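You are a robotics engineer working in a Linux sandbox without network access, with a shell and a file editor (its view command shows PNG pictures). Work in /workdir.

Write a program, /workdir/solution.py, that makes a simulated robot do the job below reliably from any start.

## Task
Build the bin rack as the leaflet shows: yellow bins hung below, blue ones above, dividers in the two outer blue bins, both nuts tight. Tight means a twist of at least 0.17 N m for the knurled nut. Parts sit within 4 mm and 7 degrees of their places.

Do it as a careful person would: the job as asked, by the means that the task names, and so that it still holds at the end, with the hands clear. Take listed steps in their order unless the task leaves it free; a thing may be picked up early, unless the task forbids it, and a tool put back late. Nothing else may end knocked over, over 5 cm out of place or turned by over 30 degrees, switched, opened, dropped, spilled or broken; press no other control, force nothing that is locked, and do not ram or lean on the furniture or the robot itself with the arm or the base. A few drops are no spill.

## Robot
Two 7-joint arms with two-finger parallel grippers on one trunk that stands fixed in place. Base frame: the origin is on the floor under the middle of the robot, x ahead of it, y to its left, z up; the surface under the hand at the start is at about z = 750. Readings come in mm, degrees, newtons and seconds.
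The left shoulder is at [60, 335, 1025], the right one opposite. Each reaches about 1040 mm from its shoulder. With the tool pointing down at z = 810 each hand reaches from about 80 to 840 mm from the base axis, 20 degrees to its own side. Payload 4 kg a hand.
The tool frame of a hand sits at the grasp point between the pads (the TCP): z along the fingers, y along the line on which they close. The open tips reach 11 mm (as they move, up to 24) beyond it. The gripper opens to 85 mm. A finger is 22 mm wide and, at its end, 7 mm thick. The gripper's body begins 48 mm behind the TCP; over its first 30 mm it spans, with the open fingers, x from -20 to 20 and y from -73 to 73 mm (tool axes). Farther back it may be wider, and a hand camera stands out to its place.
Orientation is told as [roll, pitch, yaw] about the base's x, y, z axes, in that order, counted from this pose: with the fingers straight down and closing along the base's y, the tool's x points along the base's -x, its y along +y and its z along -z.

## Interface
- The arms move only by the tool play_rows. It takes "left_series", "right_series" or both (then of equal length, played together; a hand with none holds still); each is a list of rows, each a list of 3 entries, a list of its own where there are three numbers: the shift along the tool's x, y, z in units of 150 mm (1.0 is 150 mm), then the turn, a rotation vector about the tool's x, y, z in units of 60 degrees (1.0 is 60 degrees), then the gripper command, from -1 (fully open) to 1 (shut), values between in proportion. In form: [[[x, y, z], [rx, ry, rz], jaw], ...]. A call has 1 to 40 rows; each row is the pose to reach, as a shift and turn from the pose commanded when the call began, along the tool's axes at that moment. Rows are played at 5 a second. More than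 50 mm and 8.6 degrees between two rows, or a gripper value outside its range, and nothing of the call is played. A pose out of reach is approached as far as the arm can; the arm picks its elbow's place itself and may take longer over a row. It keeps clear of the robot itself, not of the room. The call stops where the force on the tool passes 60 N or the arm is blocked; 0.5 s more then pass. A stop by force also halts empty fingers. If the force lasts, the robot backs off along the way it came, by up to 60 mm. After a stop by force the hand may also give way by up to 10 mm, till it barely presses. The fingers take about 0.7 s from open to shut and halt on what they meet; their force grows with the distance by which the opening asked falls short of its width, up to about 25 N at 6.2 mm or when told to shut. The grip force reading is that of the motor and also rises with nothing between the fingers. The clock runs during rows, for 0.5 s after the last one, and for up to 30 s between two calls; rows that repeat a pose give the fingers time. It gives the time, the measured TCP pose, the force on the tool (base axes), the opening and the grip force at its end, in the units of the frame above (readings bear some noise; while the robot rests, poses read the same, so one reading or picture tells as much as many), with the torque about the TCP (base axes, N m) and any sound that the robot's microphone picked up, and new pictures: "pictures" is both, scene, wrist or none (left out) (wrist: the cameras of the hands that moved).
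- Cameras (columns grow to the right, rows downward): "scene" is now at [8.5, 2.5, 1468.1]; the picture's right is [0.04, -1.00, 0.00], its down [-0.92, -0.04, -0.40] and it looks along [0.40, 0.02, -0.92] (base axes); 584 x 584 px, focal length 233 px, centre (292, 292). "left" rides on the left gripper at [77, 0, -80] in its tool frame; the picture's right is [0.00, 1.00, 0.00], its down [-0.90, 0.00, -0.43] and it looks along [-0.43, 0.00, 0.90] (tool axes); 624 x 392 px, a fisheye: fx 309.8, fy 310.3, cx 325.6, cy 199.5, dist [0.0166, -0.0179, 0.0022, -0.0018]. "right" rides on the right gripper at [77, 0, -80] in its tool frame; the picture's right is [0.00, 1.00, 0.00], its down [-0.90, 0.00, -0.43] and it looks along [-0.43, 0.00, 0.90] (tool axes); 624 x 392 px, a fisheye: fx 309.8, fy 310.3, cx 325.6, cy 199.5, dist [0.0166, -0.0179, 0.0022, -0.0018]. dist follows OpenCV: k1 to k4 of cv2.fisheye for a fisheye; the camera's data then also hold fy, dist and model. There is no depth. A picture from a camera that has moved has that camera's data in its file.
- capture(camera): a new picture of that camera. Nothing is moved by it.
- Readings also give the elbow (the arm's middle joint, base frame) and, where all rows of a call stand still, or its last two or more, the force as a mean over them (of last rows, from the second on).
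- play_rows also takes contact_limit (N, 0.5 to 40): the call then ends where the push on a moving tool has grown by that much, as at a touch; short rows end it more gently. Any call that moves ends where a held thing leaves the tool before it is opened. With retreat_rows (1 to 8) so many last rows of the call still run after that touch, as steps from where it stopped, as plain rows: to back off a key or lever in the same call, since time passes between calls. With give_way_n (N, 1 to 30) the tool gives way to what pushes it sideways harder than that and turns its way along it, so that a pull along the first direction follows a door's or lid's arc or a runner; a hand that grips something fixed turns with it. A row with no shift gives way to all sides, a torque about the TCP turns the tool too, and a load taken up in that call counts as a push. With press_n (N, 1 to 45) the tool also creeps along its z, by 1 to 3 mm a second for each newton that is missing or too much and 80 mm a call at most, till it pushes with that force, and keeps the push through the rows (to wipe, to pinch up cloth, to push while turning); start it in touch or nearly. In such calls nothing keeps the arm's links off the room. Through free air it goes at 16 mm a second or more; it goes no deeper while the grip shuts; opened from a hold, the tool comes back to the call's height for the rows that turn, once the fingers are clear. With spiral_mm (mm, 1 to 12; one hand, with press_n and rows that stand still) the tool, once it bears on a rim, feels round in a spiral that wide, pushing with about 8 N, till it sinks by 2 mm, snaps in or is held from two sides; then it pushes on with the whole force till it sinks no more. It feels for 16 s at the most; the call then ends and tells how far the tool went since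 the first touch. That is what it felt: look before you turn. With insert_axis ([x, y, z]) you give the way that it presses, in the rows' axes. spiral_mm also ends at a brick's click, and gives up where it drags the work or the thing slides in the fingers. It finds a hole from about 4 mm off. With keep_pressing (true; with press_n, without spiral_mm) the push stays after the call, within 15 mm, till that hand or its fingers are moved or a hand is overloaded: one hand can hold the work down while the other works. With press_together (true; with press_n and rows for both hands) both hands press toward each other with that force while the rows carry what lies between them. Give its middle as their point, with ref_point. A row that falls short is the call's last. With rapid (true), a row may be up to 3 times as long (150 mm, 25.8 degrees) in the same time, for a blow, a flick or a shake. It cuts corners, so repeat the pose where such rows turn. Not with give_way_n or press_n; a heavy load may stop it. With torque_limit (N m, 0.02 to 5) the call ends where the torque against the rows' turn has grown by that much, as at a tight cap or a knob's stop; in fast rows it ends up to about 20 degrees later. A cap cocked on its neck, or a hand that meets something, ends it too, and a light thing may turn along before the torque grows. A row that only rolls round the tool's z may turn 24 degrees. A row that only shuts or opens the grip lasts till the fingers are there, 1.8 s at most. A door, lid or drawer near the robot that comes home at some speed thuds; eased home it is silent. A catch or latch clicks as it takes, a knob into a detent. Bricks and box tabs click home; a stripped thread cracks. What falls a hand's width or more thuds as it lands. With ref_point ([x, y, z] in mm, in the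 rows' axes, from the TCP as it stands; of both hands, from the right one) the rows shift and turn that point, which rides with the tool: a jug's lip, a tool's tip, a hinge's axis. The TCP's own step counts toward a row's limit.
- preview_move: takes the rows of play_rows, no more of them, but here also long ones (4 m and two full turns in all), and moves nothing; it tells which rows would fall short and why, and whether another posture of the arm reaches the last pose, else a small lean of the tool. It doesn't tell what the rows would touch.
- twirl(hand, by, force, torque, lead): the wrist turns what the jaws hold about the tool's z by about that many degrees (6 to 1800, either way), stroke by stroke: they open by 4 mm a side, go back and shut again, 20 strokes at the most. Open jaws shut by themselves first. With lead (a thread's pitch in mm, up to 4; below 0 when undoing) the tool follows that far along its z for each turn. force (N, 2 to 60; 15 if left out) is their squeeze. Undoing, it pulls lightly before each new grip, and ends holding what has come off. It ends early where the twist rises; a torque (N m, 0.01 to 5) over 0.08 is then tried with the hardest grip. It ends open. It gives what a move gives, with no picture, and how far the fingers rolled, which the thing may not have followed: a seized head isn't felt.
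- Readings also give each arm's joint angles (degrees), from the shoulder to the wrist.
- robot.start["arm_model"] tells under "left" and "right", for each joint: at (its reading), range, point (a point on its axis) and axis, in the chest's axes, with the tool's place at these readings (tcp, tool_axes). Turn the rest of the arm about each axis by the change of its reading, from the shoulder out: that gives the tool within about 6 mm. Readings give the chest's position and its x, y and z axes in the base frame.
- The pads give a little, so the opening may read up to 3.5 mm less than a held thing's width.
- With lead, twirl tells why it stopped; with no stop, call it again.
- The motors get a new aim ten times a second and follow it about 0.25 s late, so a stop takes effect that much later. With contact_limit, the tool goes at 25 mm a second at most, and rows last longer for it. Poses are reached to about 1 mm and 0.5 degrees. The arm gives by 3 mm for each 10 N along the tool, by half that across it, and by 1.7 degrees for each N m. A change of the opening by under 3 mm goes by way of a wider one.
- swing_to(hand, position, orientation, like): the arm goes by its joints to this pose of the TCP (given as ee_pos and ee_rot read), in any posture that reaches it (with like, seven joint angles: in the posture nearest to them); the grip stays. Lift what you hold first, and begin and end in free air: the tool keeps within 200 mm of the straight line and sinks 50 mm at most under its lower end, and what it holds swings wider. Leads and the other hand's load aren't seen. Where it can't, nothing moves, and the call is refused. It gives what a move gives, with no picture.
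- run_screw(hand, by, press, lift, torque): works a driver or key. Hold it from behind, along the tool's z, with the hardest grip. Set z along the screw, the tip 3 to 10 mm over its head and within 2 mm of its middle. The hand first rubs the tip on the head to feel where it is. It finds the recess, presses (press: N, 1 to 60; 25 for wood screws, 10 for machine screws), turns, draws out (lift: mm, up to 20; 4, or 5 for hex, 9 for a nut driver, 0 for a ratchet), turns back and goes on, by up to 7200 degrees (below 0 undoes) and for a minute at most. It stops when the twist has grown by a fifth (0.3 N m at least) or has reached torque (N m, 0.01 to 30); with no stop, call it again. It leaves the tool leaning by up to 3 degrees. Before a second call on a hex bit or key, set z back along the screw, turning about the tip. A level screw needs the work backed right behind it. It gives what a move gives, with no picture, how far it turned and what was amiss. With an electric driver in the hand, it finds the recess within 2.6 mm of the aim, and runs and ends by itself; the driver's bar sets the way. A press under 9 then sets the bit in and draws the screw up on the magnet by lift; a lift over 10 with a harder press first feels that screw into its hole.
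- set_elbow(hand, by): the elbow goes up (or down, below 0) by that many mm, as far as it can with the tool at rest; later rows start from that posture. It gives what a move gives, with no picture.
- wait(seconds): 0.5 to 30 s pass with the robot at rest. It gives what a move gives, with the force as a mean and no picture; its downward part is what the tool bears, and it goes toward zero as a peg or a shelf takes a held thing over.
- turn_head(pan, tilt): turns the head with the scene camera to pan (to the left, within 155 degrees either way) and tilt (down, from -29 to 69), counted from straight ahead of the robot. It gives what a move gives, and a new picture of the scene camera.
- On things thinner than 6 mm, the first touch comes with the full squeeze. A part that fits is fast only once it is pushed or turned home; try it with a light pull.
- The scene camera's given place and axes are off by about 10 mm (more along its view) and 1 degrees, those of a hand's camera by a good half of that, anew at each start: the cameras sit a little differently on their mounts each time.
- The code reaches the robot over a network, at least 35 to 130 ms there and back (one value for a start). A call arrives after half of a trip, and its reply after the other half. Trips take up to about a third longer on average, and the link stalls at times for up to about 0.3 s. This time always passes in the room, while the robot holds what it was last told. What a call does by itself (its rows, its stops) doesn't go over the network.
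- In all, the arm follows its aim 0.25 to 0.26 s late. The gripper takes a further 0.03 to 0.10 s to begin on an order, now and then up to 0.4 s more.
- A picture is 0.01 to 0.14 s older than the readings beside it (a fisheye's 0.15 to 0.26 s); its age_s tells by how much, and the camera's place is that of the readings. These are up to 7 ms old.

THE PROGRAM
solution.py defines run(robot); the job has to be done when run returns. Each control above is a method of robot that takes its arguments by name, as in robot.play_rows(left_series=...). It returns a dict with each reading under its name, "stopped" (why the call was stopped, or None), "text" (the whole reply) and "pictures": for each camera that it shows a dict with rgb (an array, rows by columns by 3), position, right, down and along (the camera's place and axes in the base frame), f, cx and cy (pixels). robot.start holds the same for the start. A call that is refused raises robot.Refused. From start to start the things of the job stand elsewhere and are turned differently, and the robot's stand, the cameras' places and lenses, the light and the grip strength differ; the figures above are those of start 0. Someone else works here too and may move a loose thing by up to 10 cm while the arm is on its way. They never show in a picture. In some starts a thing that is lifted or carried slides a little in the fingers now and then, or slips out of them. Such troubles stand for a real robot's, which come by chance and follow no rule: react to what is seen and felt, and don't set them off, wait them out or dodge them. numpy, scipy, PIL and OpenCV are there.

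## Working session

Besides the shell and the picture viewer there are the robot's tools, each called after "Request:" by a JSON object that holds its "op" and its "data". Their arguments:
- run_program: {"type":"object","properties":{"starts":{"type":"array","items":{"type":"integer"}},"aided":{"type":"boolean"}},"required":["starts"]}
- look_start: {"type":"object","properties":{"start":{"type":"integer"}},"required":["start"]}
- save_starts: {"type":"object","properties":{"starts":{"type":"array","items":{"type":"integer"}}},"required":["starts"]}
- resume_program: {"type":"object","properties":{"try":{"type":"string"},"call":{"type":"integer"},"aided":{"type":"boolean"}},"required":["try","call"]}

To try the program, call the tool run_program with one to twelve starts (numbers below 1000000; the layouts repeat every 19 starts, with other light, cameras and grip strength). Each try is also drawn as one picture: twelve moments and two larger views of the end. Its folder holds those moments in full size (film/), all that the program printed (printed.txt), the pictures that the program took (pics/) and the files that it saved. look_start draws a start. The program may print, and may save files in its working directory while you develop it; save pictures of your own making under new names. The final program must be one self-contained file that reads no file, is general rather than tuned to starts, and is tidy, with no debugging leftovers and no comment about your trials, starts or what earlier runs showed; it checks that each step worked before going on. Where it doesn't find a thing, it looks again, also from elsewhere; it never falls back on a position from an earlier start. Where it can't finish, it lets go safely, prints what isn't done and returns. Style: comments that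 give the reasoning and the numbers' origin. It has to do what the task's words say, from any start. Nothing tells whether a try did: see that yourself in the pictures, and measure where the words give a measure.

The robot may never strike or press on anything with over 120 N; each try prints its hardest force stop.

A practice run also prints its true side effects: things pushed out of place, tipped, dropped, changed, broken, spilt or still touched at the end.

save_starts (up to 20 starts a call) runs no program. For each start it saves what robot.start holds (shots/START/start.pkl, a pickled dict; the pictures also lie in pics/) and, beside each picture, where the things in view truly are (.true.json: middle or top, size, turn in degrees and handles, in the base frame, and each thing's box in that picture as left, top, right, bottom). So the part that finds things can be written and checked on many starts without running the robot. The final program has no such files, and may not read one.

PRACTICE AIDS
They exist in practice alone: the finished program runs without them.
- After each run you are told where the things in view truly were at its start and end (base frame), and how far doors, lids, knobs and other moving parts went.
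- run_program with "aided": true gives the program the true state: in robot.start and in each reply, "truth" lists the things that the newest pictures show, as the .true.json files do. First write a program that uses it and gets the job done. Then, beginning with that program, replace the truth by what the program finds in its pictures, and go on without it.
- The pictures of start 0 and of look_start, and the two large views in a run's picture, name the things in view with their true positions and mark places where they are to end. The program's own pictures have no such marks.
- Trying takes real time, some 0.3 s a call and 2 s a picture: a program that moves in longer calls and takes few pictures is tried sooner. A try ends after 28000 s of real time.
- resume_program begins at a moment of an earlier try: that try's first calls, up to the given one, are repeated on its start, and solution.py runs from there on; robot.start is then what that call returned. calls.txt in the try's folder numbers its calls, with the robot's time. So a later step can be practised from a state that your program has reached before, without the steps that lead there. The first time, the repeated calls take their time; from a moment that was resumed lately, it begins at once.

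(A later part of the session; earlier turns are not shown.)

View /workdir/tmp/a.png

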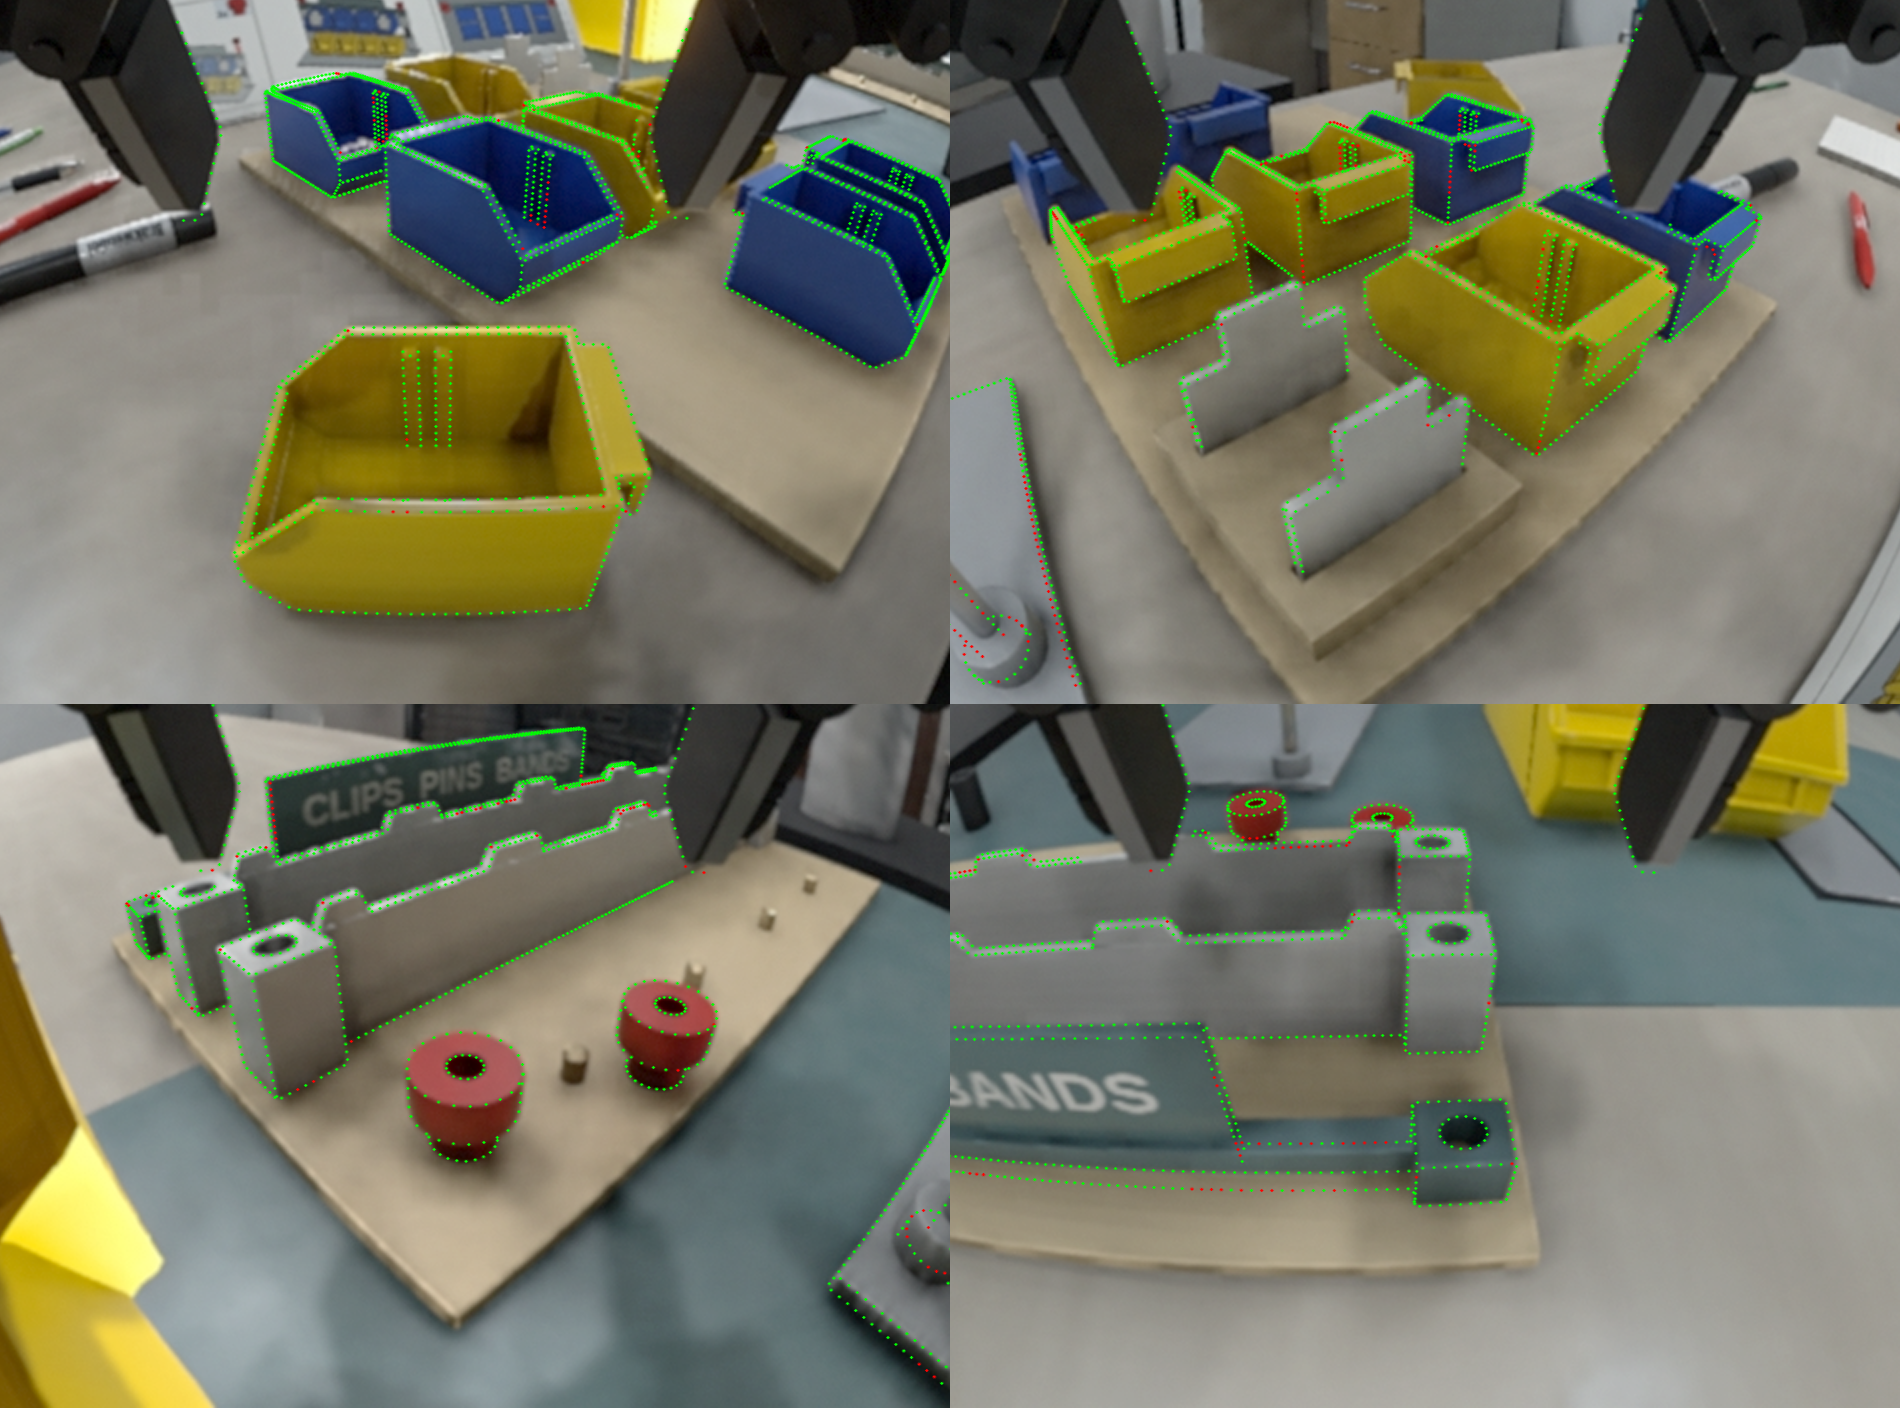

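```bash
cd /workdir; ls; ls src dev tmp runs; wc -l src/*.py dev/*.py; cat src/p1_geom.py src/p2_cam.py src/p3_shape.py
```

```text
dev
pics
runs
shots
solution.py
src
start0
tmp
dev:
base0.py
base1.py
base2.py
cal0.py
cal1.py
cal2.py
fitgeo.py
geo.py
lib0.py

runs:
002_start0
003_start0
004_start0
005_start0
006_start18
007_start0
007_start11
007_start18
007_start3
008_start0

src:
p1_geom.py
p2_cam.py
p3_shape.py

tmp:
a.png
b.png
c1.py
geo.pkl
m0.png
m1.png
m2.py
mont.py
mv.py
t.py
   62 src/p1_geom.py
   53 src/p2_cam.py
  106 src/p3_shape.py
   28 dev/base0.py
   50 dev/base1.py
   33 dev/base2.py
   52 dev/cal0.py
   32 dev/cal1.py
   14 dev/cal2.py
   89 dev/fitgeo.py
   72 dev/geo.py
   28 dev/lib0.py
  619 total
import itertools

import cv2
import numpy as np
from scipy import ndimage
from scipy.optimize import least_squares
from scipy.spatial.transform import Rotation

# ----------------------------------------------------------------------------
# Poses: 4 x 4 matrices in the base frame, mm and degrees
# ----------------------------------------------------------------------------
TABLE_Z = 750.0
UP = np.array([0.0, 0.0, 1.0])


def pose(position=(0, 0, 0), rotation=None):
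    T = np.eye(4)
    T[:3, 3] = position
    if rotation is not None:
        T[:3, :3] = rotation
    return T


def turn(x=0.0, y=0.0, z=0.0):
    """The rotation matrix of a rotation vector in degrees."""
    return cv2.Rodrigues(np.radians(np.array([x, y, z], float)))[0]


def turn_vector(R):
    return Rotation.from_matrix(R[:3, :3]).as_rotvec(degrees=True)


def inverse(T):
    return pose(-T[:3, :3].T @ T[:3, 3], T[:3, :3].T)


def apply(T, points):
    return np.asarray(points, float) @ T[:3, :3].T + T[:3, 3]


def shifted(T, shift):
    return pose(T[:3, 3] + shift, T[:3, :3])


def unit(v):
    return v / np.maximum(np.linalg.norm(v, axis=-1, keepdims=True), 1e-9)


def heading(T):
    return np.degrees(np.arctan2(T[1, 0], T[0, 0]))


def lean(T):
    return np.degrees(np.arccos(np.clip(T[2, 2], -1, 1)))


def gap(A, B):
    """How far two poses are apart: (mm, degrees)."""
    return (np.linalg.norm(A[:3, 3] - B[:3, 3]),
            np.linalg.norm(turn_vector(A[:3, :3].T @ B[:3, :3])))


# ----------------------------------------------------------------------------
# Hand cameras
# ----------------------------------------------------------------------------
# The camera's nominal place on the tool, from the robot's description.
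MOUNT = pose([76.9, 0.0, -79.9],
             np.array([[0.0, -0.9026, -0.4305], [1.0, 0.0, 0.0], [0.0, -0.4305, 0.9026]]))


class View:
    """A fisheye picture with the pose of the tool that carried the camera."""

    def __init__(self, picture, opening, mount=MOUNT):
        axes = np.array([picture["right"], picture["down"], picture["along"]], float).T
        told = pose(picture["position"], Rotation.from_matrix(axes).as_matrix())
        self.tool = told @ inverse(MOUNT)
        self.rgb = np.ascontiguousarray(picture["rgb"][..., :3])
        self.focal = np.array([picture["f"], picture["fy"]], float)
        self.centre = np.array([picture["cx"], picture["cy"]], float)
        self.dist = np.array(picture["dist"], float)
        self.opening = opening
        self.set_mount(mount)

    def set_mount(self, mount):
        self.camera = self.tool @ mount
        self.eye = self.camera[:3, 3]

    def _bend(self, angle):
        a2 = angle * angle
        k = self.dist
        return angle * (1 + a2 * (k[0] + a2 * (k[1] + a2 * (k[2] + a2 * k[3]))))

    def project(self, points):
        c = (points - self.eye) @ self.camera[:3, :3]
        radius = np.maximum(np.hypot(c[..., 0], c[..., 1]), 1e-9)
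        angle = np.arctan2(radius, c[..., 2])
        # The lens formula folds back beyond the picture's rim; keep such points outside.
        bent = np.where(angle < 1.25, self._bend(angle), 9.0)
        return c[..., :2] * (bent / radius)[..., None] * self.focal + self.centre

    def camera_rays(self, pixels):
        d = (np.asarray(pixels, float) - self.centre) / self.focal
        bent = np.maximum(np.linalg.norm(d, axis=-1), 1e-9)
        angle = bent.copy()
        for _ in range(6):
            angle += bent - self._bend(angle)
        return np.concatenate([d * (np.sin(angle) / bent)[..., None], np.cos(angle)[..., None]], -1)

    def rays(self, pixels):
        return self.camera_rays(pixels) @ self.camera[:3, :3].T

    def on_plane(self, pixels, z):
        d = self.rays(pixels)
        return self.eye + d * ((z - self.eye[2]) / np.minimum(d[..., 2], -1e-3))[..., None]
# ----------------------------------------------------------------------------
# Shapes: unions of convex prisms
# ----------------------------------------------------------------------------
class Prism:
    """A convex outline drawn out from lo to hi along one axis (0, 1, 2 = x, y, z).

    The outline lies in the other two axes, taken in their order.  The side
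    edges of a round prism show only where they form its outline.
    """

    def __init__(self, outline, lo, hi, axis=2, round_=False):
        outline = np.array(outline, float)
        lo, hi = min(lo, hi), max(lo, hi)
        low, high = (np.insert(outline, axis, level, axis=1) for level in (lo, hi))
        self.corners = np.vstack([low, high])
        along = np.eye(3)[axis]
        sides = unit(np.cross(np.roll(low, -1, 0) - low, along))
        sides *= np.sign(((low - low.mean(0)) * sides).sum(1))[:, None]
        self.planes = np.vstack([np.c_[sides, -(sides * low).sum(1)],
                                 np.r_[-along, lo], np.r_[along, -hi]])
        self.edges = []  # (start, end, normals of the two faces, smooth)
        for i, normal in enumerate(sides):
            j = (i + 1) % len(sides)
            self.edges += [(low[i], low[j], (normal, -along), False),
                           (high[i], high[j], (normal, along), False),
                           (low[j], high[j], (normal, sides[j]), round_)]


def box(x, y, z):
    return Prism([(x[0], y[0]), (x[1], y[0]), (x[1], y[1]), (x[0], y[1])], *z)


def oval(x, y, rx, ry, count=24):
    a = np.arange(count) * 2 * np.pi / count
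    grow = 2 / (1 + np.cos(np.pi / count))  # the polygon straddles the true curve
    return np.c_[x + grow * rx * np.cos(a), y + grow * ry * np.sin(a)]


def cylinder(x, y, radius, z, count=24):
    return Prism(oval(x, y, radius, radius, count), *z, round_=True)


def rim(outline, z, facing):
    """The edges round the mouth of a hole in a level face."""
    points = np.c_[outline, np.full(len(outline), z)]
    normal = UP * facing
    return [(p, q, (normal, normal), False) for p, q in zip(points, np.roll(points, -1, 0))]


class Shape:
    """Solids with sample points along the edges that their union really has."""

    def __init__(self, solids, rims=(), spacing=2.5):
        self.solids = solids
        self.planes = np.vstack([s.planes for s in solids])
        self.starts = np.cumsum([0] + [len(s.planes) for s in solids[:-1]])
        self.corners = np.vstack([s.corners for s in solids])
        self.low, self.high = self.corners.min(0), self.corners.max(0)
        self.middle = (self.low + self.high) / 2
        self.radius = np.linalg.norm(self.corners - self.middle, axis=1).max()
        rows = []
        for p, q, normals, smooth in [e for s in solids for e in s.edges] + list(rims):
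            length = np.linalg.norm(q - p)
            count = max(1, round(length / spacing))
            rows += [(p + (q - p) * (i + 0.5) / count, unit(q - p), normals, smooth, length / count)
                     for i in range(count)]
        points, tangents, normals, smooth, lengths = (np.array(c) for c in zip(*rows))
        # An edge of one solid is no edge of the union where another solid carries on
        # one of its faces or covers it.
        a, b = normals[:, 0], normals[:, 1]
        is_rim = (a * b).sum(1) > 0.999
        on_a, on_b = np.cross(tangents, a), np.cross(tangents, b)
        on_a *= np.sign((on_a * b).sum(1))[:, None]
        on_b *= np.sign((on_b * a).sum(1))[:, None]
        buried = ((self.distance(points + 0.6 * on_a - 0.02 * a) < 0)
                  | (self.distance(points + 0.6 * on_b - 0.02 * b) < 0)
                  | (self.distance(points + 0.1 * (a + b)) < 0))
        self.keep = is_rim | ~buried
        self.points, self.tangents, self.normals, self.smooth, self.lengths = (
            c[self.keep] for c in (points, tangents, normals, smooth, lengths))

    def distance(self, points):
        """Signed distance to the nearest solid; beyond a corner it errs on the short side."""
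        heights = points @ self.planes[:, :3].T + self.planes[:, 3]
        return np.maximum.reduceat(heights, self.starts, axis=1).min(1)

    def crosses(self, starts, ends, grow=0.0):
        """Which of the straight paths pass through the shape, grown by so many mm."""
        height = starts @ self.planes[:, :3].T + self.planes[:, 3] - grow
        rate = (ends - starts) @ self.planes[:, :3].T
        t = -height / np.where(np.abs(rate) < 1e-9, 1e-9, rate)
        enter = np.maximum.reduceat(np.where(rate <= -1e-9, t, 0.0), self.starts, axis=1)
        leave = np.minimum.reduceat(np.where(rate > -1e-9, t, 1.0), self.starts, axis=1)
        return (np.maximum(enter, 0) < np.minimum(leave, 1)).any(1)

    def visible(self, eye):
        """Indices of the edge samples seen from eye, and which of them form the outline."""
        facing = np.einsum("nij,nj->ni", self.normals, eye - self.points) > 0
        contour = facing[:, 0] != facing[:, 1]
        index = np.flatnonzero(contour | (facing.all(1) & ~self.smooth))
        points = self.points[index]
        index = index[~self.crosses(points, eye + 0 * points, -0.1)]
        points = self.points[index] + 0.3 * unit(self.normals[index].sum(1))
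        return index, contour[index] & ~self.crosses(points, 2 * points - eye, -0.1)
```

```bash
cd /workdir; cat dev/lib0.py dev/geo.py dev/base1.py dev/base2.py
```

```text
import pickle,sys,time,glob,json
for f in ('p1_geom','p2_cam'): exec(open(f'/workdir/src/{f}.py').read())
np.set_printoptions(precision=2,suppress=True,linewidth=170)
def lv(run,tag,h=None):
    d=pickle.load(open(f'/workdir/runs/{run}/v_{tag}.pkl','rb'))
    w=85.1
    if isinstance(d[1],dict): w=d[1][h+'_gripper_width'] if h else 85.1
    v=View(d[0],w); v.extra=d[1]; return v
def rect(v,T,ur,vr,s=0.25,grid=10,gamma=0.6):
    # plane: T's x,y axes; picture right = x, up = y
    U,W=np.meshgrid(np.arange(ur[0],ur[1],s),np.arange(vr[1],vr[0],-s))
    uv=v.project(apply(T,np.stack([U,W,U*0],-1))).astype('f4')
    im=cv2.remap((255*(v.rgb/255.)**gamma).astype('u1'),uv,None,cv2.INTER_CUBIC)[...,::-1].copy()
    o=im.copy()
    for u in range(int(np.ceil(ur[0]/grid))*grid,int(ur[1]),grid):
        x=int(round((u-ur[0])/s)); cv2.line(o,(x,0),(x,9999),(0,255,255) if u else (0,0,255),1); 
    for w in range(int(np.ceil(vr[0]/grid))*grid,int(vr[1]),grid):
        y=int(round((vr[1]-w)/s)); cv2.line(o,(0,y),(9999,y),(0,255,255) if w else (0,0,255),1); 
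    im=cv2.addWeighted(im,0.75,o,0.25,0)
    for u in range(int(np.ceil(ur[0]/grid/2))*grid*2,int(ur[1]),grid*2): cv2.putText(im,str(u),(int((u-ur[0])/s)-8,12),0,0.4,(0,0,255),1)
    for w in range(int(np.ceil(vr[0]/grid/2))*grid*2,int(vr[1]),grid*2): cv2.putText(im,str(w),(0,int((vr[1]-w)/s)+4),0,0.4,(0,0,255),1)
    return im
def tile(ims,n,path='/workdir/tmp/a.png'):
    H=max(i.shape[0] for i in ims);W=max(i.shape[1] for i in ims)
    ims=[np.pad(i,((0,H-i.shape[0]),(0,W-i.shape[1]),(0,0))) for i in ims]
    while len(ims)%n: ims.append(ims[0]*0)
    cv2.imwrite(path,np.vstack([np.hstack(ims[i:i+n]) for i in range(0,len(ims),n)]))
def rpy(r,p,y): return Rotation.from_euler('xyz',[r,p,y],degrees=True).as_matrix()@np.diag([-1.,1,-1])
from lib0 import *
exec(open('/workdir/src/p3_shape.py').read())
G=dict(bw=27,bb=33.5,bf=-41,bh=40,bt=2.4,bfl=21,bfc=11,bcy=-33,bsy=-20,hw=20,hy=41,ht=2.4,hl=26,hlt=2.4,sy=-1,sg=2,rw=2.5,rp=3.5,rh=35,
 rl=150,rbx=11,rby=9,rbh=36,rt=1.5,rn=36,rtop=42,np_=68,nb=21.5,nt=24,te=135,te2=137,hx=5.5,hy_=4.5,
 sbh=14,sbw=5,sbz=8,sbz0=0,spl=100,spt=1.5,sph=52,
 fx=165,fy0=-110,fy1=20,ft=4,cr=9,ch=12,pr=4,ph=160,pl=150,
 slr=9.75,slh=36,slhole=4.7,nr=13,nh=20,nh0=10,nr0=7,nhole=4,
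 dw=23.5,dt=1.5,dh=34,dtw=11,dth=48,padx=11,padt=7,padl=37.5,tip=11,pady=0,l0=4.9)
def bin_(g):
    g=type('G',(),g)
    prof=[(g.bcy,0),(g.bb,0),(g.bb,g.bh),(g.bsy,g.bh),(g.bf,g.bfl),(g.bf,g.bfc)]
    S=[Prism(prof,s*g.bw,s*(g.bw-g.bt),0) for s in(-1,1)]; w=(-g.bw+g.bt,g.bw-g.bt)
    S+=[box(w,(g.bb-g.bt,g.bb),(0,g.bh)),box(w,(g.bcy,g.bb-g.bt),(0,g.bt)),box(w,(g.bf,g.bf+g.bt),(g.bfc,g.bfl)),
        Prism([(g.bcy,0),(g.bcy,g.bt),(g.bf+g.bt,g.bfc),(g.bf,g.bfc)],*w,0),
        box((-g.hw,g.hw),(g.bb,g.hy),(g.bh-g.ht,g.bh)),box((-g.hw,g.hw),(g.hy-g.hlt,g.hy),(g.hl,g.bh-g.ht))]
    for s in(-1,1):
        for t in(-1,1): S.append(box((s*(g.bw-g.bt),s*(g.bw-g.bt-g.rp)),(g.sy+t*g.sg,g.sy+t*(g.sg+g.rw)),(g.bt,g.rh)))
    return S,[]
def blocks(g,h):
    S=[box((s*g.rl-g.rbx,s*g.rl+g.rbx),(-g.rby,g.rby),(0,h)) for s in(-1,1)]
    R=[e for s in(-1,1) for e in rim(oval(s*g.rl,0,g.hx,g.hy_,16),h,1)]
    return S,R
def rail(g):
    g=type('G',(),g); S,R=blocks(g,g.rbh); L=g.rl-g.rbx
    S.append(box((-L,L),(-g.rt,g.rt),(0,g.rn)))
    a=g.np_/2-g.nb; b=g.np_/2-g.nt
    for c in(-g.np_,0,g.np_): S.append(Prism([(c-a,g.rn),(c+a,g.rn),(c+b,g.rtop),(c-b,g.rtop)],-g.rt,g.rt,1))
    for s in(-1,1): S.append(Prism([(s*(2*g.np_-a),g.rn),(s*g.te2,g.rn),(s*g.te,g.rtop),(s*(2*g.np_-b),g.rtop)],-g.rt,g.rt,1))
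    return S,R
def sign(g):
    g=type('G',(),g); S,R=blocks(g,g.sbh); L=g.rl-g.rbx
    return S+[box((-L,L),(-g.sbw,g.sbw),(g.sbz0,g.sbz)),box((-g.spl,g.spl),(-g.spt,g.spt),(g.sbz,g.sph))],R
def foot(g):
    g=type('G',(),g); S=[box((-g.fx,g.fx),(g.fy0,g.fy1),(0,g.ft))]
    for s in(-1,1): S+=[cylinder(s*g.pl,0,g.cr,(g.ft,g.ch)),cylinder(s*g.pl,0,g.pr,(g.ch,g.ph))]
    return S,[]
def sleeve(g):
    g=type('G',(),g); return [cylinder(0,0,g.slr,(0,g.slh))],rim(oval(0,0,g.slhole,g.slhole,16),g.slh,1)
def nut(g):
    g=type('G',(),g); return [cylinder(0,0,g.nr,(g.nh0,g.nh)),cylinder(0,0,g.nr0,(0,g.nh0))],rim(oval(0,0,g.nhole,g.nhole,16),g.nh,1)
def divider(g):
    g=type('G',(),g); return [box((-g.dw,g.dw),(-g.dt,g.dt),(0,g.dh)),box((-g.dtw,g.dtw),(-g.dt,g.dt),(g.dh,g.dth))],[]
def tipz(g,w): return g['tip']+np.sqrt(57.15**2-(w/2-g['l0'])**2)-np.sqrt(57.15**2-(42.55-g['l0'])**2)
def pads(g,w):
    t=tipz(g,w); g=type('G',(),g); y=w/2+g.pady
    return [box((-g.padx,g.padx),(s*y,s*(y+g.padt)),(t-g.padl,t)) for s in(-1,1)],[]
def fingers(w,pad=True):
    t=tipz(G,w); y=w/2; S=pads(G,w)[0] if pad else []
    for s in(-1,1):
        S+=[box((-9,9),(s*(y+7),s*(y+14)),(t-42,t-6)),Prism([(s*(y+1),t-41),(s*(y+34),t-44),(s*75,-92),(s*5,-92)],-19,19,0)]
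    return Shape(S,spacing=50)
MK=dict(bin=bin_,rail=rail,sign=sign,foot=foot,sleeve=sleeve,nut=nut,divider=divider)
def prep(v):
    v.img=cv2.GaussianBlur(v.rgb.astype('f4'),(0,0),0.6)
def measure(v,P,Tn,reach,K=3):
    uv=v.project(P); t=unit(v.project(P+0.5*Tn)-uv); n=np.c_[-t[:,1],t[:,0]]
    off=np.arange(-reach-1,reach+1.01,0.5); prof=0
    for a in(-1.2,0,1.2):
        q=(uv[:,None]+a*t[:,None]+off[None,:,None]*n[:,None]).astype('f4'); prof=prof+cv2.remap(v.img,q,None,cv2.INTER_CUBIC)/3
    d=np.linalg.norm(prof[:,2:]-prof[:,:-2],axis=2)/(np.linalg.norm(prof,axis=2).mean(1,keepdims=True)*0.5+40); off=off[1:-1]
    pk=np.where((d[:,1:-1]>d[:,2:])&(d[:,1:-1]>=d[:,:-2]),d[:,1:-1],0)
    j=np.argsort(-pk,axis=1)[:,:K]; s=np.take_along_axis(pk,j,1); j=j+1
    a,b,c=(np.take_along_axis(d,j+k,1) for k in(-1,0,1))
    o=off[j]+np.clip(0.25*(a-c)/np.minimum(a-2*b+c,-1e-6),-.5,.5)
    return uv,n,o,s
def inview(v,uv): return (uv[:,0]>6)&(uv[:,0]<617)&(uv[:,1]>6)&(uv[:,1]<385)&(np.linalg.norm(uv-v.centre,axis=1)<315)
def seen(v,sh,T,others):
    idx,sil=sh.visible(apply(inverse(T),v.eye)); P=apply(T,sh.points[idx]); ok=inview(v,v.project(P))
    for s2,T2,gr in others:
        if not ok.any(): break
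        Ti=inverse(T2); ok[ok]=~s2.crosses(apply(Ti,P[ok]),apply(Ti,v.eye)+0*P[ok],gr)
    return idx[ok],sil[ok]
import numpy as np, cv2, pickle
from scipy.spatial.transform import Rotation as Rot
R0=np.diag([-1.,1,-1])
def rpy(r,p,y): return Rot.from_euler('xyz',[r,p,y],degrees=True).as_matrix()@R0
class Bot:
    def __init__(s,robot):
        s.r=robot; s.last=robot.start; s.jaw={h:1-robot.start[h+'_gripper_width']/42.5 for h in('left','right')}
        for h in s.jaw: s.jaw[h]=float(np.clip(s.jaw[h],-1,1))
        s.cmd={h:s.pose(h) for h in s.jaw}
        s.ang={h:np.array(s.last[h+'_ee_rot'],float) for h in s.jaw}
        for h in s.jaw: s.unwrap(h)
    def unwrap(s,h):
        a=np.array(s.last[h+'_ee_rot'],float); q7=s.last[h+'_joint angles'][6]
        est=(165-q7) if h=='left' else (q7-155)
        a[2]+=360*round((est-a[2])/360); s.ang[h]=a
    def pose(s,h): return np.array(s.last[h+'_ee_pos'],float), rpy(*s.last[h+'_ee_rot'])
    def go(s,h,p,a,jaw=None,step=40,astep=8,hold=0,**kw):
        p=np.array(p,float); a=np.array(a,float)
        if jaw is not None: s.jaw[h]=float(jaw)
        while True:
            p0,Rc=s.cmd[h]; a0=s.ang[h]
            n=int(max(1,np.ceil(np.linalg.norm(p-p0)/step),np.ceil(np.linalg.norm(a-a0)/astep)))
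            m=min(n,40-hold)
            if np.linalg.norm(a-a0)*m/n>165: m=int(165*n/np.linalg.norm(a-a0))
            rows=[]
            for i in range(1,m+1):
                pi=p0+(p-p0)*i/n; ai=a0+(a-a0)*i/n; Ri=rpy(*ai)
                rows.append([list(Rc.T@(pi-p0)/150),list(Rot.from_matrix(Rc.T@Ri).as_rotvec(degrees=True)/60),s.jaw[h]])
            rows+=[rows[-1]]*hold
            s.last=s.r.play_rows(**{h+'_series':rows},**kw)
            if s.last['stopped'] or 'out of reach' in s.last['text']:
                if not (s.last['stopped'] and 'as was asked' in s.last['stopped']): print('STOPPED',s.last['stopped'],[l for l in s.last['text'].split('\n') if 'out of' in l])
                s.cmd[h]=s.pose(h); s.unwrap(h); return s.last
            s.cmd[h]=(pi,Ri); s.ang[h]=ai
            if m==n: return s.last
    def up(s,h,z): return s.go(h,[*s.cmd[h][0][:2],z],s.ang[h])
    def snap(s,c):
        r=s.r.capture(camera=c); return r['pictures'][c]
def look(b,h,target,dist,yaw,pitch,tag,up=-12,safe=1000):
    R=rpy(0,pitch,yaw)
    a=np.radians(25.6+up)
    al=R@np.array([-np.sin(a),0,np.cos(a)])
    cam=np.array(target)-al*dist
    p=cam-R@np.array([77,0,-80.])
    if safe:
        b.up(h,safe); b.go(h,[p[0],p[1],safe],[0,pitch,yaw])
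    r=b.go(h,p,[0,pitch,yaw],hold=2,pictures='wrist')
    pic=r['pictures'][h]
    print(tag,np.round(p),r[h+'_ee_pos'],r[h+'_ee_rot'])
    pickle.dump((pic,r[h+'_ee_pos'],r[h+'_ee_rot']),open(f'v_{tag}.pkl','wb'))
import numpy as np, cv2, pickle
from scipy.spatial.transform import Rotation as Rot
R0=np.diag([-1.,1,-1])
def rpy(r,p,y): return Rot.from_euler('xyz',[r,p,y],degrees=True).as_matrix()@R0
class Bot:
    def __init__(s,robot):
        s.r=robot; s.last=robot.start; s.jaw={h:1-robot.start[h+'_gripper_width']/42.5 for h in('left','right')}
        for h in s.jaw: s.jaw[h]=float(np.clip(s.jaw[h],-1,1))
        s.cmd={h:s.pose(h) for h in s.jaw}
        s.ang={h:np.array(s.last[h+'_ee_rot'],float) for h in s.jaw}
        for h in s.jaw: s.unwrap(h)
    def unwrap(s,h):
        a=np.array(s.last[h+'_ee_rot'],float); q7=s.last[h+'_joint angles'][6]
        est=(165-q7) if h=='left' else (q7-155)
        a[2]+=360*round((est-a[2])/360); s.ang[h]=a
    def pose(s,h): return np.array(s.last[h+'_ee_pos'],float), rpy(*s.last[h+'_ee_rot'])
    def go2(s,T,step=45,astep=8,hold=0,**kw):
        n=1
        for h,(p,a) in T.items():
            n=int(max(n,np.ceil(np.linalg.norm(p-s.cmd[h][0])/step),np.ceil(np.linalg.norm(a-s.ang[h])/astep)))
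        ser={}
        for h,(p,a) in T.items():
            p0,Rc=s.cmd[h]; a0=s.ang[h]; rows=[]
            for i in range(1,n+1):
                pi=p0+(p-p0)*i/n; ai=a0+(a-a0)*i/n; Ri=rpy(*ai)
                rows.append([list(Rc.T@(pi-p0)/150),list(Rot.from_matrix(Rc.T@Ri).as_rotvec(degrees=True)/60),s.jaw[h]])
            ser[h+'_series']=rows+[rows[-1]]*hold
            s.cmd[h]=(pi,Ri); s.ang[h]=ai
        s.last=s.r.play_rows(**ser,**kw)
        if s.last['stopped'] or 'out of reach' in s.last['text']:
            print('STOPPED',s.last['stopped'],[l for l in s.last['text'].split('\n') if 'out of' in l])
            for h in T: s.cmd[h]=s.pose(h); s.unwrap(h)
        return s.last
```

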